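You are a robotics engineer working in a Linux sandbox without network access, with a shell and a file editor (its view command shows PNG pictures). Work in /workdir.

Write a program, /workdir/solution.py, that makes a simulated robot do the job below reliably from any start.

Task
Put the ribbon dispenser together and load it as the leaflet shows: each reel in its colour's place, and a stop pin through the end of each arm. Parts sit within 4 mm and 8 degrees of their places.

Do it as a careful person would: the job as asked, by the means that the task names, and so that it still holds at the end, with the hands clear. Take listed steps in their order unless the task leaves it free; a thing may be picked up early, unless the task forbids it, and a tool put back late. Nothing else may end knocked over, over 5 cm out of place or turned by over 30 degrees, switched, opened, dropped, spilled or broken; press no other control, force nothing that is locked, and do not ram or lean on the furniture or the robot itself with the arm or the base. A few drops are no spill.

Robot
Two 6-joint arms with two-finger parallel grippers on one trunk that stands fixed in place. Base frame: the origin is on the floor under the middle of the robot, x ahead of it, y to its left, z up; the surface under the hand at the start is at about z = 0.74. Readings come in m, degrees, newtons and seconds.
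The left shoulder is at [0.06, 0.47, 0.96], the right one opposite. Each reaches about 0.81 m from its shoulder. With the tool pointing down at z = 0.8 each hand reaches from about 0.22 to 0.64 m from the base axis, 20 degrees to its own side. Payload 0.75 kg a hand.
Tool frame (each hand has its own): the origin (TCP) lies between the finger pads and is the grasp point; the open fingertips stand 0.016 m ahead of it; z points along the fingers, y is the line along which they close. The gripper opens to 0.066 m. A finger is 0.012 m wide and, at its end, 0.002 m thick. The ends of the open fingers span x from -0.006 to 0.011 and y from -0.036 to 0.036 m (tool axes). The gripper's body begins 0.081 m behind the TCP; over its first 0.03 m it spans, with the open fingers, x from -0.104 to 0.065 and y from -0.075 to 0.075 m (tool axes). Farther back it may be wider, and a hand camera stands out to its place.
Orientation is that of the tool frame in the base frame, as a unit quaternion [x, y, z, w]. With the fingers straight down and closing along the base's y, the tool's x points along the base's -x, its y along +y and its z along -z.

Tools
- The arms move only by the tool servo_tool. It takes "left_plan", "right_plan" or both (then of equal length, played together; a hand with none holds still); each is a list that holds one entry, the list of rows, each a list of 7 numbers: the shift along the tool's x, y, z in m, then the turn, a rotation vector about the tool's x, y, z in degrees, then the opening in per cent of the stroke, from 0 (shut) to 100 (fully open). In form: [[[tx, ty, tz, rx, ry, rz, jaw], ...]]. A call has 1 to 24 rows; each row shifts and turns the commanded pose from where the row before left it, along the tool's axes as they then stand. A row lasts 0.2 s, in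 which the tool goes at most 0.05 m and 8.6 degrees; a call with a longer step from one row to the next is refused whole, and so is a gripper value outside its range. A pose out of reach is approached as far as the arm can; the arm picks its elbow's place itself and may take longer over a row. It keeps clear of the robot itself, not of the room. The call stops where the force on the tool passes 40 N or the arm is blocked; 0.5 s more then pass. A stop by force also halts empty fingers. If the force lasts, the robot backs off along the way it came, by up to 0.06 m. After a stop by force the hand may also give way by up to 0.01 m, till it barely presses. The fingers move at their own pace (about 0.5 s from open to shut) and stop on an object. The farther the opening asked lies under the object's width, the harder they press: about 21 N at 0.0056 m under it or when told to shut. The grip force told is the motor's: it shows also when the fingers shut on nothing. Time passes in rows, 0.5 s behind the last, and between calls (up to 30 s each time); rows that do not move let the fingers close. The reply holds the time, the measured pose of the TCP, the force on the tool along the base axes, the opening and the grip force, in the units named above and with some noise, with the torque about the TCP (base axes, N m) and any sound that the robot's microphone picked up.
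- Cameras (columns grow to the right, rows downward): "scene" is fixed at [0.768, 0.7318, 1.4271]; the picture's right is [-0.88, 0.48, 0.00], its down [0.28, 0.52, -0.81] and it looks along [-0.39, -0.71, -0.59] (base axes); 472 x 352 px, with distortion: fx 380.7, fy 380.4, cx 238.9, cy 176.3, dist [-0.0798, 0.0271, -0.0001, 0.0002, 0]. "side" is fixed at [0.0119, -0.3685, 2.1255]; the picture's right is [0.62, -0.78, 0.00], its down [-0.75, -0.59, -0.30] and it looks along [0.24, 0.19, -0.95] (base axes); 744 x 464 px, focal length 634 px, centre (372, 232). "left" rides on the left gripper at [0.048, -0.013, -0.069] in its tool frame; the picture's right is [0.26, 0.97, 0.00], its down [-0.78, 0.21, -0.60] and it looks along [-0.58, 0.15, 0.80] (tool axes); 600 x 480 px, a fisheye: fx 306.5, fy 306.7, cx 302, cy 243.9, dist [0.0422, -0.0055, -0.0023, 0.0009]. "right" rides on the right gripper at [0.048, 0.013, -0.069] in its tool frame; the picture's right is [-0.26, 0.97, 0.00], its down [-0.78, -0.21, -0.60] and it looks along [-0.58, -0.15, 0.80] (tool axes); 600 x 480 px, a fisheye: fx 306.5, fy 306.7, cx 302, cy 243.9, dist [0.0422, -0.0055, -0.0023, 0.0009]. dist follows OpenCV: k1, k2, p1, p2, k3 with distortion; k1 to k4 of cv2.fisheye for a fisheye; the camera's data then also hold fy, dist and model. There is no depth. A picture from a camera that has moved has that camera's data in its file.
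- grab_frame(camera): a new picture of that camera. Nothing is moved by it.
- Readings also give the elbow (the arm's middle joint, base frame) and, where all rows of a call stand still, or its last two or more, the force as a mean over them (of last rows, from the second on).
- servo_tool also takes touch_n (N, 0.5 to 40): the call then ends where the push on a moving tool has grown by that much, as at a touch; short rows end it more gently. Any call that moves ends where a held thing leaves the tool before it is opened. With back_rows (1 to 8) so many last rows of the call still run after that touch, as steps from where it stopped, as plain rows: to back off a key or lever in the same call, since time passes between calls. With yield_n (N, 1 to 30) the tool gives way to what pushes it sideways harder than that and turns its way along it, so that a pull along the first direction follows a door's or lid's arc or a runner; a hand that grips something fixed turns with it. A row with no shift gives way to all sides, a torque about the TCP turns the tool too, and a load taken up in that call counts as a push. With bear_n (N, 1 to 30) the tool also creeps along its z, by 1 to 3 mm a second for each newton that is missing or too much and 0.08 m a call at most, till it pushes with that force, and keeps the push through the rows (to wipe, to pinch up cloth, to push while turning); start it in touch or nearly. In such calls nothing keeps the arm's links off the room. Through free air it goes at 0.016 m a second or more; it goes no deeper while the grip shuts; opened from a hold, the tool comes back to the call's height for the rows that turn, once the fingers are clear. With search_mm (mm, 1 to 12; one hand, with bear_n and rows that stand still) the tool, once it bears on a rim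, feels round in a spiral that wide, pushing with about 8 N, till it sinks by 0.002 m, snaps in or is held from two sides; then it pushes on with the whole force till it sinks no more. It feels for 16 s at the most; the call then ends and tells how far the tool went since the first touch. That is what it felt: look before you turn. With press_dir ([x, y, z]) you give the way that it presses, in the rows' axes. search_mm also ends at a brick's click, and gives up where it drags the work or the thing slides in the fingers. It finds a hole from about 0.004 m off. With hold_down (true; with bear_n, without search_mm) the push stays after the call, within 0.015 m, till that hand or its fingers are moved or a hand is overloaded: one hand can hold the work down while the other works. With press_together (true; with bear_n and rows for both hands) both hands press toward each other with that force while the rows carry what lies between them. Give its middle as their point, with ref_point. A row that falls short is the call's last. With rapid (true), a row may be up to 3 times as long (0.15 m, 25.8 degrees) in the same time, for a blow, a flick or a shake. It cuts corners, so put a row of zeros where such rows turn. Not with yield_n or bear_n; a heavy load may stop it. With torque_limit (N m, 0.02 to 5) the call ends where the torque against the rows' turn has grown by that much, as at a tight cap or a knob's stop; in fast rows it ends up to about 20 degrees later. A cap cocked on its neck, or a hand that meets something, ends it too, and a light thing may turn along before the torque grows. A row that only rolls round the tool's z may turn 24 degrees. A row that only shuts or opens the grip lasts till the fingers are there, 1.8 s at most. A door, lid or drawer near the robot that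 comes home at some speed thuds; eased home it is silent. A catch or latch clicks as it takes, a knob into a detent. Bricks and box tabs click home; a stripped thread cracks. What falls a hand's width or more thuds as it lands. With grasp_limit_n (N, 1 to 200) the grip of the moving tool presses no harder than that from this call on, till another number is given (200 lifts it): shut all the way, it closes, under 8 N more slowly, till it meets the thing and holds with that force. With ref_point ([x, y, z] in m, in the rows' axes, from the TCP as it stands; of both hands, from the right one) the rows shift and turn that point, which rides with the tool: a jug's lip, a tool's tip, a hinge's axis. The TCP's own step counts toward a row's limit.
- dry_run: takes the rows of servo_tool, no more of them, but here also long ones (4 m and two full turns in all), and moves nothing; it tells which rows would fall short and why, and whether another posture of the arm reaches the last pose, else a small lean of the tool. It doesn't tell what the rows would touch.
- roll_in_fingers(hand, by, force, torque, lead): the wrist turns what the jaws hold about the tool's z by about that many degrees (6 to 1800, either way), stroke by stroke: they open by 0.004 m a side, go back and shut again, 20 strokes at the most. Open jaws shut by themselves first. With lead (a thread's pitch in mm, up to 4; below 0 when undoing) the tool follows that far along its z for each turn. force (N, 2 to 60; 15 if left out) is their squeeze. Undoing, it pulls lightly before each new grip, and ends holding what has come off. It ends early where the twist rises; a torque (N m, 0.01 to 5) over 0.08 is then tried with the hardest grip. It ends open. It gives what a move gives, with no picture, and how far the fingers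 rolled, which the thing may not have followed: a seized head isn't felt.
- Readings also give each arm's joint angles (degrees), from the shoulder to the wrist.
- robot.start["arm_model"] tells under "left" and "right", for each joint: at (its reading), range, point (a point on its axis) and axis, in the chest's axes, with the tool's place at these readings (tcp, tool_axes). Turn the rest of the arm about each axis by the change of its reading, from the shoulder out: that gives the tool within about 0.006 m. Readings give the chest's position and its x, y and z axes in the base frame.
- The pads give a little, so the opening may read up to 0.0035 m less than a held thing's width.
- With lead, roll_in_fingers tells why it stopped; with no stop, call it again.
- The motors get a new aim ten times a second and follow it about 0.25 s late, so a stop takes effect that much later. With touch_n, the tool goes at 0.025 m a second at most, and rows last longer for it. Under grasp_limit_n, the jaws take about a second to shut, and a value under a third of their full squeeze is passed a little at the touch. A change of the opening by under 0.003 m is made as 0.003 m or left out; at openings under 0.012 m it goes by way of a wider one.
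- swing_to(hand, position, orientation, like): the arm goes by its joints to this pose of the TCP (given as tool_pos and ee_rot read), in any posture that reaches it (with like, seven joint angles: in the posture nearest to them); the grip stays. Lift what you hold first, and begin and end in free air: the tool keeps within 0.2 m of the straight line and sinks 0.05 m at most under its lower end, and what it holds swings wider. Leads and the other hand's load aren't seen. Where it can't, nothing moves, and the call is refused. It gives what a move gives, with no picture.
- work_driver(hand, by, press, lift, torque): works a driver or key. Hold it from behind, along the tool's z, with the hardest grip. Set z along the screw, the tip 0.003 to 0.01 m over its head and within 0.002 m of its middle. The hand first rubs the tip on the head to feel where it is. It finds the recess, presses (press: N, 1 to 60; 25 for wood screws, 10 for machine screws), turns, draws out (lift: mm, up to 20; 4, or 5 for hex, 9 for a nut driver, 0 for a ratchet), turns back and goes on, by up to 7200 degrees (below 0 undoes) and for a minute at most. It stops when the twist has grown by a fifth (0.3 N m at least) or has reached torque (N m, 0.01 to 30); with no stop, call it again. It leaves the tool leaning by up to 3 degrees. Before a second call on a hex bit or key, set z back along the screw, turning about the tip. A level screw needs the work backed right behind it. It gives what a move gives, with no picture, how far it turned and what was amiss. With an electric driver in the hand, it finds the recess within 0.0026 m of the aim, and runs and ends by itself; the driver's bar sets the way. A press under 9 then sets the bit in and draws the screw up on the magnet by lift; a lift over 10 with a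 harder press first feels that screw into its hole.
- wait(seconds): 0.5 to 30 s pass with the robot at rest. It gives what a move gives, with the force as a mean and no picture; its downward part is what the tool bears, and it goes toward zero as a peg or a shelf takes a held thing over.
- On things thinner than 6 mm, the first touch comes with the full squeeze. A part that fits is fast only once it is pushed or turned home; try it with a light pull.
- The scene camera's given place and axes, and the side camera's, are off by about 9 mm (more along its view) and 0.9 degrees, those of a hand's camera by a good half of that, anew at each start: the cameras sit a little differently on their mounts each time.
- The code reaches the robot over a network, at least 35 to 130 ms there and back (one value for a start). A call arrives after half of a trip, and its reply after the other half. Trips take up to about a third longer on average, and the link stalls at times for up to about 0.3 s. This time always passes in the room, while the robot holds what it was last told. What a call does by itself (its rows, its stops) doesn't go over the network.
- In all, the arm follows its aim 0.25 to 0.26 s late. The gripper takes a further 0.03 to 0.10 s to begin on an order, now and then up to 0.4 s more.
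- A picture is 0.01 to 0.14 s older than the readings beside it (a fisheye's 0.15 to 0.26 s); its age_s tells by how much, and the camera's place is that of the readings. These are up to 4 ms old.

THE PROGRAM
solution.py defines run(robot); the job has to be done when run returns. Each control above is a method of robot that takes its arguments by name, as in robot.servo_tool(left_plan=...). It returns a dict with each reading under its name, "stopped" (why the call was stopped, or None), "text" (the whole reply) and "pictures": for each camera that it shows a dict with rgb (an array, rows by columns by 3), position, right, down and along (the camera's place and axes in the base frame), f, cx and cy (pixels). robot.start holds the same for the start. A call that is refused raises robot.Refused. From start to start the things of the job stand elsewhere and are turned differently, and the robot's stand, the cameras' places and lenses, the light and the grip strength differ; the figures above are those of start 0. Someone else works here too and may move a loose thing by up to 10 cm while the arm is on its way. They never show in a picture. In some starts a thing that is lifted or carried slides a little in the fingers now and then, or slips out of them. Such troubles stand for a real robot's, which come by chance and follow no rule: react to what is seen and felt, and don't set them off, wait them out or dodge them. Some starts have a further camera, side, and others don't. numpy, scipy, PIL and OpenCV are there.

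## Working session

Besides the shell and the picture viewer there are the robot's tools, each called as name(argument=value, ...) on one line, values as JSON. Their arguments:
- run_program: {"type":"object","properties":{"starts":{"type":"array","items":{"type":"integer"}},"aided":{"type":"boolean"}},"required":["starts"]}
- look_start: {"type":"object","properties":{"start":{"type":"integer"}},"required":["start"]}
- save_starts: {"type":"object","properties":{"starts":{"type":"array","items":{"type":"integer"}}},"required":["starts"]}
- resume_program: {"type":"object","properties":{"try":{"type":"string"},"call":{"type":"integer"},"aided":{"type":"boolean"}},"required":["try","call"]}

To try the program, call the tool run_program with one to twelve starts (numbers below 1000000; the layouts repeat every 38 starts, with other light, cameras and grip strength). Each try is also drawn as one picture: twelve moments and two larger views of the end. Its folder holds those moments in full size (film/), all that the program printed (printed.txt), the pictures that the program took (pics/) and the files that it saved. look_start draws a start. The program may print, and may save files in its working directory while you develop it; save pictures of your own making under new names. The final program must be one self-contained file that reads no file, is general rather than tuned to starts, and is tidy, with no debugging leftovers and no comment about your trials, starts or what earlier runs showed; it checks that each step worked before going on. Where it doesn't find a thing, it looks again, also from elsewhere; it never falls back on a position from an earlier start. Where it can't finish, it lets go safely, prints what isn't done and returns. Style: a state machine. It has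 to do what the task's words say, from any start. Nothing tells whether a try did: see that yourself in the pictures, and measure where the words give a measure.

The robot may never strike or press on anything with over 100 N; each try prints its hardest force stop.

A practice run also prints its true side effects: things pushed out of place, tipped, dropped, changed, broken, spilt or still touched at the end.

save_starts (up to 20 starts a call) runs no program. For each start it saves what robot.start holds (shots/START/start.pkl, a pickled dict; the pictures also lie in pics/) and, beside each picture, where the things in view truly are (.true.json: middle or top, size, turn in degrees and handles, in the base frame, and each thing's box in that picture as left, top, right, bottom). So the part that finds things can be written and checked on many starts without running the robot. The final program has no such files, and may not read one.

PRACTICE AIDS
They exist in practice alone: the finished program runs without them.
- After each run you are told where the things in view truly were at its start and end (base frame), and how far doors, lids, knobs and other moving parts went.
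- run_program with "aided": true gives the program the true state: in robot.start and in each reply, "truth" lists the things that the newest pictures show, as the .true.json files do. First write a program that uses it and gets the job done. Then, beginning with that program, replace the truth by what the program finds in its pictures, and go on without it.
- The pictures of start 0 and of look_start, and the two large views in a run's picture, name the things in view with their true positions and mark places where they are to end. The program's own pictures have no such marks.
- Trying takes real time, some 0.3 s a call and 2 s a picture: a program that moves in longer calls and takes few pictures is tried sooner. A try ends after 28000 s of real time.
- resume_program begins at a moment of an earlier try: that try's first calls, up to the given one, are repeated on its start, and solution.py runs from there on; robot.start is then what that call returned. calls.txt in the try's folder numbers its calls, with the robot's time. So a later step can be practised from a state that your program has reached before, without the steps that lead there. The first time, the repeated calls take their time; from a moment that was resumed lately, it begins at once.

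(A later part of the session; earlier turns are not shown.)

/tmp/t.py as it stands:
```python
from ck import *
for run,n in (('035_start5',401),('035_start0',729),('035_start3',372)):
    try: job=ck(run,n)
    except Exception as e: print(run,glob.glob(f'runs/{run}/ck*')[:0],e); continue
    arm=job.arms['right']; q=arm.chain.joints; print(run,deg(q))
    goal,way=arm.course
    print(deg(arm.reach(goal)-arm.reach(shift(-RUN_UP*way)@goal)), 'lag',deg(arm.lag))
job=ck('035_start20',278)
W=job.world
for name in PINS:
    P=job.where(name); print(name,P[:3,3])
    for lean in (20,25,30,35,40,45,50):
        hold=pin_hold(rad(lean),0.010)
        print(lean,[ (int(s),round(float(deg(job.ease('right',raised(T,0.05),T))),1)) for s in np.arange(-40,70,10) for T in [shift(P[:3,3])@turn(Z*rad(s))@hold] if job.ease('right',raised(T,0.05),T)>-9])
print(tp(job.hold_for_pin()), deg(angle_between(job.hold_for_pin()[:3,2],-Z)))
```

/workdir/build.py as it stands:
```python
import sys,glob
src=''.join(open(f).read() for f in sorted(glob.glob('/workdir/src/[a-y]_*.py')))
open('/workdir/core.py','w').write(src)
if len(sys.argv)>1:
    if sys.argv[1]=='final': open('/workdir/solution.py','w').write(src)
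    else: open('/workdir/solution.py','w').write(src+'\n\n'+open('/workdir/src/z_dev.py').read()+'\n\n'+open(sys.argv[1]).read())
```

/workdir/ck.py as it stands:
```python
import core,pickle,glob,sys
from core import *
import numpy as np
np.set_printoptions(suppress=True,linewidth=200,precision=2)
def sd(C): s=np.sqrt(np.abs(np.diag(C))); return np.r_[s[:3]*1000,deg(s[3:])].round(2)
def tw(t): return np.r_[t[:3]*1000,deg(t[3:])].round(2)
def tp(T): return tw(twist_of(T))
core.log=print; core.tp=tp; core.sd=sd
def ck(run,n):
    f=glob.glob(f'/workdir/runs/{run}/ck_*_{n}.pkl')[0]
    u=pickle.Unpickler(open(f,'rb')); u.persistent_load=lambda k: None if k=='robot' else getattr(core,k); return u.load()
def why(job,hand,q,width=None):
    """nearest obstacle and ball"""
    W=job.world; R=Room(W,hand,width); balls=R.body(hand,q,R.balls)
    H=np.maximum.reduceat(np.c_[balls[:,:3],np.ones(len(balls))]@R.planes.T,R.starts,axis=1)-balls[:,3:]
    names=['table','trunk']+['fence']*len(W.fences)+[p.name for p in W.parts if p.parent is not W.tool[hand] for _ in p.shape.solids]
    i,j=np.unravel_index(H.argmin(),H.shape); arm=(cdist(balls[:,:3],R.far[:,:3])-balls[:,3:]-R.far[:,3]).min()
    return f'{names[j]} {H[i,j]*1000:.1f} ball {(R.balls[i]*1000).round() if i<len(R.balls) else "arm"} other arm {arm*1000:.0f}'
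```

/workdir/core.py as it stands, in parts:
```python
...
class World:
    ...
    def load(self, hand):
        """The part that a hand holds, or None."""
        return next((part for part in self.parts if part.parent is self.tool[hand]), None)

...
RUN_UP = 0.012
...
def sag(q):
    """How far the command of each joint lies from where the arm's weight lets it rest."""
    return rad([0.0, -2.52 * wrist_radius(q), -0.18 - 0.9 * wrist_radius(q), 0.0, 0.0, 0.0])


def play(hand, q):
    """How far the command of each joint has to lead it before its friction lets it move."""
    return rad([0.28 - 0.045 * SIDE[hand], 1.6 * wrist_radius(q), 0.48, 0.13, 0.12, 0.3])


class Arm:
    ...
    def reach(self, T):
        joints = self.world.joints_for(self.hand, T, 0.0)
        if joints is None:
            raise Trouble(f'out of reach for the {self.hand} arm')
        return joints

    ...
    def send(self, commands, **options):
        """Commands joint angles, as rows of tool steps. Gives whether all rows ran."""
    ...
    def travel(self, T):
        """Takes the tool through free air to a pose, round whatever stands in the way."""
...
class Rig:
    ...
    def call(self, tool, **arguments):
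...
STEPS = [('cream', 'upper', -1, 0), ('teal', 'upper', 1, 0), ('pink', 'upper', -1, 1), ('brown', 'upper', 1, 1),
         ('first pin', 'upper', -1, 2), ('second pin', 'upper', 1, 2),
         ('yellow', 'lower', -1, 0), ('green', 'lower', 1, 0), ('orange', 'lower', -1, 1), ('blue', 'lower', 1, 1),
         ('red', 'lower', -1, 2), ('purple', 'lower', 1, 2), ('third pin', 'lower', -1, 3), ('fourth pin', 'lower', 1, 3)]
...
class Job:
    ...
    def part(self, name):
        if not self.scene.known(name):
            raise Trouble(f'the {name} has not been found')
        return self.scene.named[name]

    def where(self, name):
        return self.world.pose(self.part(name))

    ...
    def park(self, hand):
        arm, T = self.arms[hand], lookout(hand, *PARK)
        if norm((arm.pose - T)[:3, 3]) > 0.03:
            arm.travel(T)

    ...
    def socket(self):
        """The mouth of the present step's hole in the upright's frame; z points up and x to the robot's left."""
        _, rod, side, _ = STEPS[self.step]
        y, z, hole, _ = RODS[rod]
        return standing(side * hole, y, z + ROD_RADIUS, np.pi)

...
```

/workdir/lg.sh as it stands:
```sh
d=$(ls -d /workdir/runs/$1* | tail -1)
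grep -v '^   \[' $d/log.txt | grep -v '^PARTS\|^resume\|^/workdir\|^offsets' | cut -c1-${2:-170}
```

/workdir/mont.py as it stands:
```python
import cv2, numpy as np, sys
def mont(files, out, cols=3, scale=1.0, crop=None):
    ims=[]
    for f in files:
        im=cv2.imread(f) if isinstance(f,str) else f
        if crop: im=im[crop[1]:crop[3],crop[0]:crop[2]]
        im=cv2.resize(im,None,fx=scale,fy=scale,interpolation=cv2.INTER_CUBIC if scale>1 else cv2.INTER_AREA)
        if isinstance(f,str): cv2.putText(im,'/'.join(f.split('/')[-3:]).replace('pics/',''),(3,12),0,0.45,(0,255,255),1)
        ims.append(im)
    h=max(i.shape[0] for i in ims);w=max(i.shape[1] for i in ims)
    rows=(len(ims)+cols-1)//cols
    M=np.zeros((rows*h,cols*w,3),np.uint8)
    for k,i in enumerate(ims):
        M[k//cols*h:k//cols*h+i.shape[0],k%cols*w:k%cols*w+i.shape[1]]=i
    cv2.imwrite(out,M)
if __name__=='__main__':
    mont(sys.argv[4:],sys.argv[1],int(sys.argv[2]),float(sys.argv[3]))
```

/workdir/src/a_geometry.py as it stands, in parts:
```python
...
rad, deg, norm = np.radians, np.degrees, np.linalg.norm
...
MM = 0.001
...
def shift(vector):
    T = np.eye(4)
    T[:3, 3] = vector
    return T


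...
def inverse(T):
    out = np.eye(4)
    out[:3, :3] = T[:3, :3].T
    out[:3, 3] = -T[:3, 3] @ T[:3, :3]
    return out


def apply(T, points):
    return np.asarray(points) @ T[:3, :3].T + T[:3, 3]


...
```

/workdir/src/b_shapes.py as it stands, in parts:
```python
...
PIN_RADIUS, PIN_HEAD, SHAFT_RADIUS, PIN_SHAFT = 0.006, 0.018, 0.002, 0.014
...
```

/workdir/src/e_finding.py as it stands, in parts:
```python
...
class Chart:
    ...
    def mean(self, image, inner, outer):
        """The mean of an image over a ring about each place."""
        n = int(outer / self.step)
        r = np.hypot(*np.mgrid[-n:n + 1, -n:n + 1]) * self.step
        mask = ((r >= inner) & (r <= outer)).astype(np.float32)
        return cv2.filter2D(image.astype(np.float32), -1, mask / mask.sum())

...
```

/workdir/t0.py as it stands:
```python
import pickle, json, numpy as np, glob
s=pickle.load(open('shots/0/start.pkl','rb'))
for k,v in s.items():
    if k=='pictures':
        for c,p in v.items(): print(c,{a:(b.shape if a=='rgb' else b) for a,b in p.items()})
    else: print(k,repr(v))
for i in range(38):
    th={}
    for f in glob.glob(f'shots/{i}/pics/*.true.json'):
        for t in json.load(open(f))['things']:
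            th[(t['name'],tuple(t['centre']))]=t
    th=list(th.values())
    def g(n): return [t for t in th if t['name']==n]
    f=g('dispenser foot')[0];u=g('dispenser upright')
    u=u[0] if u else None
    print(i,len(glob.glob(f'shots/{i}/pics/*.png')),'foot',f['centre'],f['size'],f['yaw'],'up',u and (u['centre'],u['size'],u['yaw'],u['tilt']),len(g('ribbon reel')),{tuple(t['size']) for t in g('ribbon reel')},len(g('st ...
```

```bash
cd /workdir; echo $PYTHONPATH; cp /tmp/t.py t0.py; python3 t0.py
```

```text
035_start5 [ 42.56  28.29  81.67  21.25  55.59 -59.17]
[-0.    0.86  1.    0.53 -1.71 -0.91] lag [-0.02 -0.01  0.21 -0.01 -0.27 -0.11]
035_start0 [ 60.86  43.03  64.99  23.8   50.06 -40.19]
[ 0.    0.88  0.77  0.43 -1.57 -0.67] lag [ 0.07 -0.01 -0.04  0.26 -0.22 -0.04]
035_start3 [ 43.39  26.14  84.62  19.8   52.29 -56.89]
[-0.    0.88  1.    0.54 -1.75 -0.87] lag [ 0.04  0.04  0.04  0.21 -0.18 -0.09]
first pin [0.37 0.36 0.76]
20 []
25 []
30 []
35 []
40 []
45 []
50 []
second pin [ 0.64 -0.26  0.76]
20 [(-40, 8.0), (-30, 11.3), (-20, 13.9), (-10, 15.8), (0, 17.1), (10, 17.9), (20, 18.1), (30, 17.9), (40, 17.1), (50, 15.7), (60, 13.8)]
25 [(-40, 9.6), (-30, 13.3), (-20, 16.2), (-10, 18.3), (0, 19.8), (10, 20.7), (20, 21.0), (30, 20.7), (40, 19.8), (50, 18.3), (60, 16.1)]
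30 [(-40, 10.6), (-30, 14.7), (-20, 17.8), (-10, 20.1), (0, 21.8), (10, 22.8), (20, 23.1), (30, 22.8), (40, 21.8), (50, 20.1), (60, 17.8)]
35 [(-40, 11.0), (-30, 15.4), (-20, 18.8), (-10, 21.4), (0, 22.3), (10, 16.7), (20, 14.4), (30, 16.7), (40, 22.4), (50, 21.4), (60, 18.8)]
40 [(-40, 11.0), (-30, 15.7), (-20, 19.3), (-10, 22.1), (0, 17.5), (10, 9.7), (20, 5.7), (30, 9.7), (40, 17.6), (50, 22.0), (60, 19.3)]
45 [(-40, 10.5), (-30, 15.5), (-20, 19.4), (-10, 22.3), (0, 15.6), (10, 6.1), (30, 6.2), (40, 15.7), (50, 22.2), (60, 19.3)]
50 [(-40, 9.7), (-30, 14.9), (-20, 18.9), (-10, 21.9), (0, 17.1), (10, 7.1), (30, 7.2), (40, 17.2), (50, 21.9), (60, 18.9)]
third pin [ 0.64 -0.31  0.76]
20 [(-40, 13.9), (-30, 16.3), (-20, 18.3), (-10, 19.7), (0, 20.7), (10, 21.2), (20, 21.2), (30, 20.7), (40, 19.8), (50, 18.4), (60, 16.5)]
25 [(-40, 15.2), (-30, 18.0), (-20, 20.3), (-10, 22.0), (0, 23.1), (10, 23.7), (20, 23.7), (30, 23.2), (40, 22.1), (50, 20.5), (60, 18.3)]
30 [(-40, 16.0), (-30, 19.2), (-20, 21.7), (-10, 23.6), (0, 24.3), (10, 21.2), (20, 21.0), (30, 23.8), (40, 23.8), (50, 22.0), (60, 19.5)]
35 [(-40, 16.4), (-30, 19.9), (-20, 22.7), (-10, 24.4), (0, 17.4), (10, 12.7), (20, 12.4), (30, 16.8), (40, 23.6), (50, 22.9), (60, 20.2)]
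40 [(-40, 16.3), (-30, 20.1), (-20, 23.1), (-10, 21.1), (0, 12.4), (30, 11.5), (40, 20.1), (50, 23.3), (60, 20.4)]
45 [(-40, 15.8), (-30, 19.9), (-20, 23.0), (-10, 20.4), (0, 11.1), (30, 10.2), (40, 19.4), (50, 23.3), (60, 20.2)]
50 [(-40, 15.0), (-30, 19.2), (-20, 22.5), (-10, 22.4), (0, 12.8), (30, 11.8), (40, 21.5), (50, 22.8), (60, 19.6)]
fourth pin [ 0.64 -0.21  0.76]
20 [(-20, 6.8), (-10, 9.7), (0, 11.7), (10, 12.9), (20, 13.5), (30, 13.5), (40, 12.8), (50, 11.4), (60, 9.3)]
25 [(-30, 5.7), (-20, 10.0), (-10, 12.9), (0, 15.0), (10, 16.4), (20, 17.0), (30, 16.9), (40, 16.2), (50, 14.8), (60, 12.6)]
30 [(-30, 7.7), (-20, 12.1), (-10, 15.2), (0, 17.4), (10, 18.9), (20, 19.5), (30, 19.5), (40, 18.7), (50, 17.2), (60, 14.8)]
35 [(-30, 8.9), (-20, 13.4), (-10, 16.7), (0, 19.1), (10, 20.6), (20, 18.2), (30, 18.5), (40, 20.5), (50, 18.8), (60, 16.3)]
40 [(-30, 9.4), (-20, 14.2), (-10, 17.6), (0, 20.1), (10, 15.2), (20, 9.6), (30, 10.1), (40, 16.3), (50, 19.8), (60, 17.2)]
45 [(-30, 9.4), (-20, 14.4), (-10, 18.0), (0, 20.6), (10, 11.1), (40, 12.4), (50, 20.3), (60, 17.5)]
50 [(-30, 8.9), (-20, 14.1), (-10, 17.8), (0, 20.5), (10, 11.4), (40, 12.8), (50, 20.2), (60, 17.3)]
[ -7.52   0.    24.98   0.   136.     0.  ] 44.000000000000114
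```

```bash
cd /workdir; cat > exp3.py <<'E'
def run(robot):
    job=load(robot); arm=job.arms['right']
    name,_,side,_=STEPS[job.step]; pin=job.part(name); socket=job.socket()
    at=lambda h: job.where('upright') @ socket @ shift((h + PIN_SHAFT) * Z) @ inverse(pin.pose)
    job.park('left'); arm.travel(at(0.03)); goal=at(0.015); way=-Z
    sense = np.sign(arm.reach(goal) - arm.reach(shift(-RUN_UP * way) @ goal))
    def A(): arm.course=goal,way; arm.run(-RUN_UP,0)
    def B(extra,n,up=RUN_UP,split=False,lin=False,tail=0):
        shares=np.linspace(0,1,n) if lin else np.sin(np.linspace(0,np.pi/2,n))
        path=[arm.reach(shift((s-1)*up*way)@goal) for s in shares]
        cs=[q+sag(q)+arm.lag+sense*(play('right',q)-(1-s)*rad(extra)) for q,s in zip(path,shares)]
        first=2*[cs[0]-sense*2*play('right',path[0])]
        if split: arm.send(first); arm.send(cs+cs[-1:]*tail)
        else: arm.send(first+cs+cs[-1:]*tail)
    for nm,f in (('A',A),('B .5 6',lambda:B(.5,6)),('B .5 14',lambda:B(.5,14)),('B .5 lin 20',lambda:B(.5,20,lin=True)),('B 1 8 split',lambda:B(1,8,split=True)),('B .5 lin 3',lambda:B(.5,3,lin=True)),('B .3 8 up4',lambda:B(.3,8,up=0.004))):
        R=[];Q=[]
        for k in range(10):
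            goal=shift(np.random.uniform(-1,1,3)*MM)@at(0.015)
            f(); job.rig.call('wait',seconds=0.5)
            R.append(apply(arm.pose-goal,apply(pin.pose,-PIN_SHAFT*Z))*1000); Q.append(deg(arm.chain.joints-arm.reach(goal)))
        print(nm,'mean',np.mean(R,0),'sd',np.std(R,0),'q mean',np.mean(Q,0),'sd',np.std(Q,0))
E
python3 build.py exp3.py; grep -n "def read_joints" -A22 src/a_geometry.py; cat src/e_finding.py
```

```text
174:def read_joints(reply, hand):
175-    """An arm's joint angles from a reply, refined by the tool's pose, which is told more finely."""
176-    s, told = SIDE[hand], rad(reply[hand + '_joint angles'])
177-    q = np.array([-s * told[0], told[1], told[3], -s * told[4], told[5], -s * told[6]])
178-    T = shift(reply[hand + '_tool_pos'])
179-    T[:3, :3] = Rotation.from_quat(reply[hand + '_ee_rot']).as_matrix()
180-    scale = np.repeat([10.0, 0.8], 3)
181-    J = jacobian(hand, q) * scale[:, None]
182-    return q + np.linalg.solve(J.T @ J + np.eye(6), J.T @ (scale * twist_of(inverse(forward(hand, q)) @ T)))
183-
184-
185-def finger_corners(width, side, heights):
186-    """Corners of a finger's cross-sections at some distances from its tip, in the tool frame."""
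187-    corners = []
188-    for h in heights:
189-        inner, outer = width / 2 + 0.05 * h, width / 2 + min(0.0025 + 0.42 * h, 0.028)
190-        corners += [[x, side * y, 0.016 - h] for y in (inner, outer)
191-                    for x in (max(-0.001 - 0.36 * h, -0.026), min(0.009 + 0.25 * h, 0.026))]
192-    return np.array(corners)
193-
194-
195-def hand_balls(width):
196-    """Balls (x, y, z, radius) in the tool frame that stand for the fingers, the gripper and its cameras."""


# ---------------------------------------------------------------- finding things

# Each ribbon's red, green and blue as shares of those of the white hub beside it.
RIBBONS = {'red': (0.98, 0.16, 0.20), 'orange': (1.02, 0.51, 0.06), 'yellow': (1.05, 0.94, 0.24),
           'green': (0.16, 0.52, 0.21), 'blue': (0.20, 0.42, 0.81), 'purple': (0.53, 0.27, 0.77),
           'pink': (1.07, 0.72, 0.84), 'cream': (1.03, 1.00, 0.85), 'teal': (0.12, 0.63, 0.62),
           'brown': (0.46, 0.28, 0.14)}
PINS = ['first pin', 'second pin', 'third pin', 'fourth pin']


class Chart:
    """A view redrawn as the map of a level plane: rows run along x, columns along y."""
    ORIGIN, SIZE = np.array([0.14, -0.66]), np.array([0.72, 1.32])

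    def __init__(self, world, view, level, step):
        self.step, camera = step, world.pose(world.camera[view.hand])
        x, y = np.meshgrid(*(start + np.arange(0, size, step) for start, size in zip(self.ORIGIN, self.SIZE)),
                           indexing='ij')
        self.sights = apply(inverse(camera), np.dstack([x, y, np.full_like(x, level)])).astype(np.float32)
        pixels = view.project(self.sights)
        self.rgb = view.sample(view.rgb, pixels).astype(np.float32) + 1
        coarse = self.sights[::3, ::3]
        hidden = world.screens(view.hand, parts=False).hide(coarse.reshape(-1, 3)).reshape(coarse.shape[:2])
        self.seen = view.inside(pixels) & ~hidden.repeat(3, 0).repeat(3, 1)[:x.shape[0], :x.shape[1]]
        self.seen &= np.hypot(x - camera[0, 3], y - camera[1, 3]) < 1.4 * (camera[2, 3] - level)

    def mean(self, image, inner, outer):
        """The mean of an image over a ring about each place."""
        n = int(outer / self.step)
        r = np.hypot(*np.mgrid[-n:n + 1, -n:n + 1]) * self.step
        mask = ((r >= inner) & (r <= outer)).astype(np.float32)
        return cv2.filter2D(image.astype(np.float32), -1, mask / mask.sum())

    def peaks(self, score, least, apart):
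        """The cells where a score is over least and the highest within a distance, best first."""
        top = (score > least) & (score == ndimage.maximum_filter(score, int(2 * apart / self.step) + 1))
        return [tuple(cell) for cell in np.argwhere(top)[np.argsort(-score[top])]]


def spot_reels(world, view):
    """Lines of sight to white hubs with a dark bore."""
    chart = Chart(world, view, BOARD_TOP + REEL_WIDTH, 0.002)
    white = chart.rgb.min(2)
    hub, square, bright, seen = (chart.mean(image, 0.008, 0.0135)
                                 for image in (white, white ** 2, chart.rgb.max(2), chart.seen))
    score = 1 - (chart.mean(white, 0, 0.003) + 2 * np.sqrt(np.abs(square - hub ** 2)) + bright - hub) / hub
    return [chart.sights[cell] for cell in chart.peaks(score * (seen > 0.99), 0.05, 0.02)[:14]]


def spot_pins(world, view):
    """Lines of sight to small red spots."""
    chart = Chart(world, view, BOARD_TOP + PIN_HEAD / 2, 0.002)
    red = (chart.rgb[..., 0] > 2 * chart.rgb[..., 1:].max(2)) & (chart.rgb[..., 0] > 40)
    score = chart.mean(red, 0, 0.008) - 3 * chart.mean(red, 0.018, 0.03)
    return [chart.sights[cell] for cell in chart.peaks(score * (chart.mean(chart.seen, 0, 0.03) > 0.8), 0.25, 0.02)[:10]]


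def spot_slabs(world, view, shape, white):
    """Lines of sight to the middle of the brown foot or of blue-grey boards, each with its yaw."""
    chart = Chart(world, view, FOOT_TOP if shape is FOOT else BOARD_TOP, 0.005)
    red, green, blue = np.log(chart.rgb / white).transpose(2, 0, 1)
    if shape is FOOT:
        like = (red - green > 0.24) & (red - green < 0.6) & (red - blue > 0.5)
    else:
        like = (blue - red > 0.03) & (blue - red < 0.5) & (blue > -1.2)
    votes = np.where(chart.seen, np.where(like, 1, -0.6), 0).astype(np.float32)
    grid = np.dstack([*np.mgrid[-45:46, -45:46] * chart.step, np.zeros((91, 91))])
    yaws, scores = rad(np.arange(-90, 90, 3)), []
    for yaw in yaws:
        beyond = (np.abs(apply(turn(-Z * yaw), grid)[..., :2]) - shape.half).max(2)
        stencil = np.where(beyond < 0, 1, np.where(beyond < 0.03, -0.7, 0)) / (beyond < 0).sum()
        scores.append(cv2.filter2D(votes, -1, stencil.astype(np.float32), borderType=cv2.BORDER_CONSTANT))
    scores = np.array(scores)
    return [(chart.sights[i, j], yaws[scores[:, i, j].argmax()]) for i, j in chart.peaks(scores.max(0), 0.4, 0.15)]


def spot_upright(world, views, white):
    """Likely places (x, y, yaw) of the standing upright, from its edges in several views at once."""
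    lines = [straight([-0.9 * end, y + s * ROD_RADIUS, z], [0.9 * end, y + s * ROD_RADIUS, z], 6, Z, Z)
             for y, z, _, end in RODS.values() for s in (1, -1)]
    for x in (-PLATE_HALF, PLATE_HALF):
        lines += [straight([x, -0.058, 0.0645], [x, 0.032, 0.1075], 5, Z, Z),
                  straight([x, 0.072, 0.02], [x, 0.072, 0.09], 3, Z, Z),
                  straight([x, -0.072, 0.01], [x, -0.072, 0.04], 2, Z, Z)]
    samples, sheets = np.vstack(lines).astype(np.float32), []
    for view in views:
        red, green, blue = np.log((cv2.blur(view.rgb, (3, 3)) + 1.0) / white).transpose(2, 0, 1)
        wood = ((red - blue > 0.2) & (red - green < 0.3) & (red > -1.3)).astype(np.uint8)
        shown = cv2.erode((red > -1.3).astype(np.uint8), np.ones((9, 9))) * view.inside(np.indices(view.size).T)
        back = inverse(world.tool_at(view.hand, view.joints) @ world.camera[view.hand].pose).astype(np.float32)
        sheets.append((view, back, shown, shown * cv2.dilate(wood, np.ones((5, 5)))))

    def merit(places, blur):
        turns = Rotation.from_rotvec(places[:, 2:] * Z).as_matrix().astype(np.float32).transpose(0, 2, 1)
        points = samples[:, :3] @ turns + np.c_[places[:, :2], np.full(len(places), 0.762)][:, None].astype(np.float32)
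        tangents, total, count = samples[:, 3:6] @ turns, 0.0, 30.0
        for view, back, shown, gate in sheets:
            direction, v, u = view.cells(apply(back, points), tangents @ back[:3, :3].T)
            total += (view.ridge_maps(UPRIGHT, blur)[direction, v, u] * gate[v, u]).sum(1)
            count += shown[v, u].sum(1)
        return total / count

    places = np.mgrid[0.25:0.78:0.012, -0.05:0.56:0.012, 0:2 * np.pi:rad(10)].reshape(3, -1).T
    for blur, step, kept in ((5, 4, 1500), (3, 2, 300), (2, 1, 60), (1, 0, 60)):
        merits = np.concatenate([merit(batch, blur) for batch in np.array_split(places, len(places) // 4000 + 1)])
        best = places[np.argsort(-merits)[:kept]]
        places = np.repeat(best, 25, 0) + step * world.random.standard_normal((25 * kept, 3)) * [MM, MM, rad(0.8)]
    distinct = []
    for place in best:
        if all(norm((place - other) * [1, 1, 0.1]) > 0.02 for other in distinct):
            distinct.append(place)
    return distinct[:4]


def reel_shades(view, T, screens):
    """The colours of the ribbon and the hub of a reel at T, or None if too little of its face shows."""
    face, shades = -np.sign(T[:3, 2] @ T[:3, 3]) * REEL_WIDTH / 2 * Z, []
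    for radius in (0.022, 0.011):
        points = apply(T, face + radius * spokes(Z, 24))
        pixels = view.project(points)
        pixels = pixels[view.inside(pixels) & ~screens.hide(points)]
        if len(pixels) < 14:
            return None
        shades.append(np.median(view.sample(view.rgb, pixels[None])[0], axis=0) + 1)
    return shades


def ribbon_name(ribbon, hub):
    misses = {name: norm(ribbon / hub - shares) for name, shares in RIBBONS.items()}
    name = min(misses, key=misses.get)
    return name if misses[name] < 0.2 else None


class Scene:
    """The parts of the job: finds them in views and follows them from view to view."""

    def __init__(self, world):
        self.world, self.named, self.white, self.outcome = world, {}, {}, {}

    def known(self, name):
        return name in self.named and not self.named[name].lost

    def ground(self, point):
        """The height of what lies at a place: the foot, a board or the table."""
        for part in self.world.parts:
            if isinstance(part.shape, Slab) and not part.lost:
                T = self.world.pose(part)
                if (np.abs(apply(inverse(T), point)[:2]) < part.shape.half).all():
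                    return T[2, 3]
        return TABLE

    def meet(self, view, sight, level):
        """Where a line of sight meets a level."""
        camera = self.world.pose(self.world.camera[view.hand])
        way = camera[:3, :3] @ sight
        return camera[:3, 3] + way * (level - camera[2, 3]) / way[2]

    def candidate(self, view, shape, pose, mm, degrees):
        """The fit to a view of a part that may stand at about this pose."""
        part = self.world.add(None, None, pose, standing_doubt(shape, 30, 15), shape)
        fit = self.world.fit(view, part, doubt=spread(np.array([mm, mm, 1]), np.array([0.3, 0.3, degrees])))
        self.world.discard(part)
        return fit

    def enrol(self, view, name, shape, pose, fit):
        """Takes a candidate for the known part of its name or, if that can't be there, as its new place."""
        world, part = self.world, self.named.get(name)
        if part is None:
            part = self.named[name] = world.add(name, None, pose, spread(1, 1), shape)
        elif not part.lost and (part.parent is not None or world.accept(world.fit(view, part, guess=fit.pose))):
            self.outcome[part] = True
            return
        world.put(part, None, shape.nearest(pose, part.pose), standing_doubt(shape, 30, 15))
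        self.outcome[part] = world.accept(world.fit(view, part, guess=fit.pose))
        part.lost = not self.outcome[part]

    def explained(self, point, shape, distance):
        """Whether a part of this shape that was just seen lies near a point."""
        return any(part.shape is shape and self.outcome.get(part) and norm(self.world.pose(part)[:2, 3] - point[:2]) < distance
                   for part in self.world.parts)

    def find_reels(self, view):
        for sight in spot_reels(self.world, view):
            point = self.meet(view, sight, BOARD_TOP + REEL_WIDTH)
            if self.explained(point, REEL, 0.03):
                continue
            boards_known = all(self.known(hand + ' board') for hand in SIDE)
            ground = self.ground(point) if boards_known else BOARD_TOP
            point = self.meet(view, sight, ground + REEL_WIDTH) - REEL_WIDTH / 2 * Z
            fit = self.candidate(view, REEL, shift(point), 2, 0)
            shades = fit.support > 0.75 and reel_shades(view, fit.pose, self.world.screens(view.hand, parts=False))
            name = shades and ribbon_name(*shades)
            if name and fit.evidence >= 6:
                self.white[view.hand] = shades[1]
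                self.enrol(view, name, REEL, shift(point), fit)

    def find_slabs(self, view):
        for shape, level, names in ((FOOT, FOOT_TOP, ['foot']), (BOARD, BOARD_TOP, ['left board', 'right board'])):
            if view.hand not in self.white or all(self.outcome.get(self.named.get(name)) for name in names):
                continue
            for sight, yaw in spot_slabs(self.world, view, shape, self.white[view.hand]):
                point = self.meet(view, sight, level)
                if not self.explained(point, shape, 0.1):
                    fit = self.candidate(view, shape, standing(*point, yaw), 6, 2)
                    if fit.support > 0.7 and fit.evidence > 8:
                        self.enrol(view, names[0] if point[1] > 0 else names[-1], shape, standing(*point, yaw), fit)

    def find_pins(self, view):
        reels = [self.world.pose(part)[:3, 3] for part in self.world.parts if part.shape is REEL and not part.lost]
        for pin in (self.named[name] for name in PINS if self.known(name)):
            pin.lost = pin.parent is None and any(norm(pin.pose[:3, 3] - reel) < REEL_RADIUS + 0.004 for reel in reels)
        for sight in spot_pins(self.world, view) if sum(map(self.known, PINS)) < len(PINS) else ():
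            point = self.meet(view, sight, BOARD_TOP + PIN_HEAD / 2) - PIN_HEAD / 2 * Z
            near = [part for part in self.world.parts if part.shape in (PIN, REEL) and not part.lost
                    and norm(self.world.pose(part)[:3, 3] - point) < part.shape.radius + 0.005]
            names = [name for name in PINS if not self.known(name)]
            if near or not names or self.ground(point) == TABLE:
                continue
            fit = self.candidate(view, PIN, shift(point), 2, 0)
            if fit.support > 0.6 and fit.evidence >= 6:
                self.enrol(view, names[0], PIN, shift(point), fit)

    def find_upright(self, views):
        """Looks for the upright in several views of one camera; it stands on the table or in a board's slot."""
        world, white = self.world, self.white.get(views[0].hand)
        for x, y, yaw in spot_upright(world, views, white) if white is not None else ():
            level = TABLE + TENON_DEPTH + (0.004 if self.ground([x, y, 0]) > TABLE else 0)
            part = world.add('upright', None, standing(x, y, level, yaw), standing_doubt(UPRIGHT, 3, 2), UPRIGHT)
            votes = []
            for view in views:
                world.begin(view)
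                votes.append(world.observe(view, part))
            if votes.count(True) > max(1, votes.count(False)):
                if 'upright' in self.named:
                    world.discard(self.named['upright'])
                self.named['upright'] = part
                return
            world.discard(part)

    def follow(self, view):
        """Fits the parts near the camera whose places are sure enough not to be mixed up, the large ones first."""
        world, camera = self.world, self.world.camera[view.hand]
        distances = {part: norm(world.pose(part, camera)[:3, 3]) for part in world.parts}
        for part in sorted(distances, key=lambda part: (not isinstance(part.shape, Slab), distances[part])):
            if (not part.lost and self.outcome.get(part) is None
                    and distances[part] < (0.3 if part.shape is PIN else 0.5)
                    and np.trace(world.doubt(part, camera)[:3, :3]) < 0.011 ** 2):
                self.outcome[part] = world.observe(view, part, 0.72)

    def lock_on(self, view, part):
        """The best fit of a part that may have slid on the table or in the fingers."""
        world, best = self.world, None
        for mm, degrees, cost in ((0.1, 0.1, 0), (2, 1.5, 0.06), (6, 5, 0.12), (12, 12, 0.18)):
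            slip = sliding(mm, degrees * (not part.shape.round)) if part.parent is None else spread(mm / 2, degrees)
            world.loosen(part, slip)
            fit = world.fit(view, part)
            world.loosen(part, -slip)
            merit = fit.support * (fit.surprise < 20) * (fit.evidence >= 6) - cost
            if best is None or merit > best[0]:
                best = merit, fit, slip
            if best[0] > 0.8 - cost:
                break
        world.loosen(part, best[2])
        return best[1]

    def refit(self, view, part):
        """Fits a part that is needed now. Gives whether it was seen; the foot vouches for the upright in it."""
        world, parent = self.world, part.parent
        if parent not in world.parts:
            self.outcome[part] = world.accept(self.lock_on(view, part))
            return bool(self.outcome[part])
        vouched = parent.shape is FOOT and (self.outcome.get(parent) or self.refit(view, parent))
        self.outcome[part] = world.observe(view, part) or None
        return bool(vouched or self.outcome[part])

    def scan(self, view):
        """Follows what is known in a view, and looks for what is new or has been moved."""
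        self.outcome = {}
        self.follow(view)
        self.find_reels(view)
        self.find_slabs(view)
        self.follow(view)
        self.find_pins(view)
```

resume_program(try="035_start5", call=372)

```text
start 5: the program ran to its end; ended at 840 s after 151 calls; force stops 0; side effects: rr pin2 is still touched; picture: runs/036_start5/film.png
truly, at the start (base frame, m): dispenser foot middle [0.457, 0.02, 0.754], turned -118.0 degrees; dispenser upright middle [0.615, 0.334, 0.806], turned -159.0 degrees; ribbon reel middle [0.379, 0.459, 0.77], turned -85.0 degrees; ribbon reel middle [0.322, -0.381, 0.77], turned -87.0 degrees; ribbon reel middle [0.302, 0.367, 0.77], turned -85.0 degrees; ribbon reel middle [0.405, -0.376, 0.77], turned -87.0 degrees; ribbon reel middle [0.31, 0.281, 0.77], turned -85.0 degrees; ribbon reel middle [0.311, -0.21, 0.77], turned -87.0 degrees; ribbon reel middle [0.295, 0.452, 0.77], turned -85.0 degrees; ribbon reel middle [0.393, 0.288, 0.77], turned -85.0 degrees; ribbon reel middle [0.317, -0.295, 0.77], turned -87.0 degrees; ribbon reel middle [0.395, -0.205, 0.77], turned -87.0 degrees; stop pin middle [0.535, -0.207, 0.761], turned -87.0 degrees; stop pin middle [0.538, -0.257, 0.761], turned -87.0 degrees; stop pin middle [0.541, -0.307, 0.761], turned -87.0 degrees; stop pin middle [0.544, -0.357, 0.761], turned -87.0 degrees
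truly, at the end (base frame, m): dispenser foot middle [0.361, 0.003, 0.754], turned -88.0 degrees; dispenser upright middle [0.361, 0.003, 0.814], turned -88.0 degrees; ribbon reel middle [0.379, 0.459, 0.77], turned -85.0 degrees; ribbon reel middle [0.321, -0.381, 0.77], turned -87.0 degrees; ribbon reel middle [0.302, 0.367, 0.77], turned -85.0 degrees; ribbon reel middle [0.405, -0.376, 0.77], turned -87.0 degrees; ribbon reel middle [0.31, 0.281, 0.77], turned -85.0 degrees; ribbon reel middle [0.311, -0.21, 0.77], turned -87.0 degrees; ribbon reel middle [0.411, 0.025, 0.855], turned -178.0 degrees; ribbon reel middle [0.41, 0.05, 0.855], turned -178.0 degrees; ribbon reel middle [0.412, -0.017, 0.855], turned 2.0 degrees; ribbon reel middle [0.413, -0.043, 0.855], turned 2.0 degrees; stop pin middle [0.409, 0.072, 0.864], turned 14.0 degrees; stop pin middle [0.537, -0.257, 0.761], turned -87.0 degrees; stop pin middle [0.413, -0.065, 0.889], turned 26.0 degrees; stop pin middle [0.543, -0.357, 0.761], turned -87.0 degrees
A mean [ 0.26 -1.35 -1.13] sd [0.37 0.59 0.81] q mean [ 0.03 -0.13  0.38 -0.35 -0.36  0.1 ] sd [0.09 0.15 0.23 0.13 0.25 0.25]
B .5 6 mean [-0.03 -0.78 -1.31] sd [0.36 0.38 0.83] q mean [ 0.03 -0.01  0.23 -0.2  -0.22 -0.13] sd [0.07 0.11 0.15 0.16 0.21 0.18]
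B .5 14 mean [-0.48 -1.14 -1.8 ] sd [0.55 0.59 0.76] q mean [ 0.06 -0.04  0.36 -0.25 -0.26 -0.05] sd [0.04 0.1  0.17 0.17 0.19 0.13]
B .5 lin 20 mean [-0.33 -0.89 -2.34] sd [0.47 0.58 1.02] q mean [ 0.08  0.08  0.24 -0.3  -0.22 -0.08] sd [0.05 0.09 0.1  0.12 0.13 0.12]
B 1 8 split mean [-0.26 -0.58 -1.77] sd [0.62 0.61 0.87] q mean [ 0.1   0.06  0.18 -0.3  -0.19 -0.12] sd [0.05 0.11 0.22 0.15 0.21 0.14]
B .5 lin 3 mean [-0.57 -0.7  -0.56] sd [0.75 0.89 1.05] q mean [ 0.13 -0.12  0.23 -0.38 -0.14  0.1 ] sd [0.1  0.14 0.32 0.15 0.27 0.19]
B .3 8 up4 mean [-0.07 -0.99 -1.72] sd [0.51 0.63 0.91] q mean [ 0.04 -0.06  0.41 -0.21 -0.41 -0.15] sd [0.05 0.12 0.17 0.08 0.25 0.1 ]
```

```bash
cd /workdir; ./lg.sh 035_start0 200 | awk '/STATE fit_pin 12 at call 679/{p=1} /STATE fit_pin 12 at call 729/{p=0} p' | head -40; cat sh.py
```

```text
STATE fit_pin 12 at call 679, t=1117.9, cpu=126
  view 678 r third pin:0.89/27/1 right board:1.00/4/1 foot:0.98/6/1 fourth pin:0.91/16/1
  view 685 r third pin:0.61/27/16 third pin:0.80/27/2 foot:1.00/3/2 left board:0.99/7/3 orange:1.00/7/2 red:0.97/12/1 pink:1.00/4/6 first pin:0.93/6/4
  view 687 l foot:1.00/9/1 upright:0.87/21/3 third pin:0.66/23/1 third pin:0.74/24/2 third pin:0.80/25/0 left board:1.00/2/1 red:0.82/28/3 orange:0.76/9/0 first pin:0.78/26/0 yellow:0.88/6/1 pink:0.80
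  view 690 r third pin:0.69/21/2 third pin:0.70/19/2 third pin:0.68/20/0 foot:1.00/3/0 left board:1.00/6/0 orange:0.96/8/2 red:0.86/12/0
    lined [ 0.8  -0.18 -1.12] [ 0.67 -0.51 -0.03]
  view 692 l foot:1.00/9/1 upright:0.84/20/1 third pin:0.81/24/0 left board:1.00/2/0 red:0.85/27/1 orange:0.83/6/0 first pin:0.77/26/0 yellow:0.96/8/1 pink:0.75/25/0 cream:0.65/10/1 green:0.79/5/3 blu
  view 695 r third pin:0.66/20/1 third pin:0.65/19/1 third pin:0.62/20/0 third pin:0.63/21/0 foot:0.93/3/0 left board:1.00/6/0 orange:0.96/8/1 red:0.86/12/0
    lined [ 1.74 -0.08  0.72] [ 1.63 -0.84 -0.23]
  view 697 l foot:0.96/9/1 upright:0.67/19/0 third pin:0.75/24/1 third pin:0.75/24/0 left board:1.00/2/0 red:0.85/26/0 orange:0.80/6/0 first pin:0.75/27/1 yellow:0.95/7/1 pink:0.76/25/0 cream:0.75/10/
  view 700 r third pin:0.77/17/1 third pin:0.73/17/0 foot:1.00/3/0 left board:1.00/6/1 orange:1.00/8/2 red:0.95/12/1
    lined [ 1.38 -4.81  0.08] [ 1.32 -0.91  0.18]
  view 702 l foot:0.92/9/0 upright:0.75/19/1 third pin:0.73/24/0 third pin:0.75/24/0 third pin:0.87/25/3 left board:1.00/2/0 red:0.87/24/0 orange:0.80/5/0 first pin:0.71/26/0 yellow:0.96/8/0 pink:0.80
  view 705 r third pin:0.62/13/9 third pin:0.74/17/8 third pin:0.80/15/1 foot:1.00/4/1 left board:1.00/5/0 orange:0.96/8/1 red:0.78/12/0 first pin:0.78/5/1
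    lined [0.15 3.41 1.  ] [ 1.98 -1.43 -0.08]
  view 707 l foot:1.00/9/0 upright:0.85/19/2 third pin:0.46/24/6 third pin:0.85/23/4 left board:1.00/2/0 red:0.83/24/1 orange:0.81/5/0 first pin:0.67/27/0 yellow:0.83/8/1 pink:0.75/25/1 cream:0.65/10/
  view 710 r third pin:0.79/16/3 third pin:0.82/15/1 foot:0.88/3/1 left board:1.00/7/0 orange:1.00/8/0 red:0.88/11/2
    lined [-0.86  1.19  1.99] [ 1.56 -1.28  0.66]
  view 712 l foot:0.96/9/1 upright:0.76/19/1 third pin:0.72/24/3 third pin:0.75/25/6 third pin:0.74/25/1 left board:1.00/2/0 red:0.84/23/0 orange:1.00/5/1 first pin:0.75/27/0 yellow:0.85/9/1 pink:0.85
  view 715 r third pin:0.65/21/1 third pin:0.68/21/1 third pin:0.69/21/0 third pin:0.74/21/0 foot:0.94/3/0 left board:1.00/7/0 orange:1.00/7/3 red:0.90/11/2
    lined [ 0.37 -1.39 -0.88] [ 1.17 -1.63 -0.43]
  view 717 l foot:0.96/9/2 upright:0.86/19/0 third pin:0.77/25/2 third pin:0.87/25/1 left board:1.00/2/0 red:0.80/25/1 orange:0.82/6/1 first pin:0.68/27/0 yellow:0.96/9/0 pink:0.80/25/0 cream:0.59/10/
  view 720 r third pin:0.76/15/2 third pin:0.77/17/1 foot:0.93/3/0 left board:0.94/7/1 orange:1.00/8/1 red:0.87/11/1
    lined [0.98 0.53 1.64] [ 1.58 -1.48  0.34]
  view 722 l foot:0.96/9/0 upright:0.80/19/1 third pin:0.74/24/2 third pin:0.75/25/0 left board:1.00/2/0 red:0.76/25/0 orange:0.82/6/1 first pin:0.75/26/0 yellow:0.96/9/0 pink:0.74/25/0 cream:0.71/10/
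  view 725 r third pin:0.61/16/0 third pin:0.76/16/1 third pin:0.83/15/0 foot:0.88/3/1 left board:1.00/6/0 orange:1.00/8/2 red:0.87/11/0
    lined [-0.75  1.01  0.97] [ 1.33 -1.21 -0.01]
TROUBLE fit_pin 12 the right hand does not come to its mark
  view 727 l foot:1.00/9/0 upright:0.76/19/0 third pin:0.80/24/5 left board:1.00/2/0 red:0.84/24/0 orange:0.80/6/1 first pin:0.72/27/0 yellow:0.96/9/0 pink:0.79/25/0 cream:0.71/10/0 green:1.00/5/5 blu
import sys,glob,cv2
from mont import mont
# usage: sh.py [cols= sc= crop=] RUN:n RUN:n n ...   (RUN like 033_start8 or 033)
a=sys.argv[1:]; crop=None; sc=0.42; cols=3; ims=[]
for x in a:
    if '=' in x:
        k,v=x.split('=')
        if k=='crop': crop=[int(t) for t in v.split(',')]
        if k=='sc': sc=float(v)
        if k=='cols': cols=int(v)
        continue
    if ':' in x: r,x=x.split(':'); d=sorted(glob.glob('/workdir/runs/%s'%r)+glob.glob('/workdir/runs/%s_*'%r))[-1]
    im=cv2.imread(f'{d}/o{int(x):04d}.jpg')
    if crop: im=im[crop[1]:crop[3],crop[0]:crop[2]].copy()
    cv2.putText(im,x,(5,30),0,1,(0,255,255),2); ims.append(im)
mont(ims,'/workdir/v/a.png',min(cols,len(ims)),sc)
```

```bash
cd /workdir; python3 sh.py cols=3 sc=0.75 crop=300,150,950,800 035_start0:697 700 702 705 707 710
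```

```text
(no output)
```

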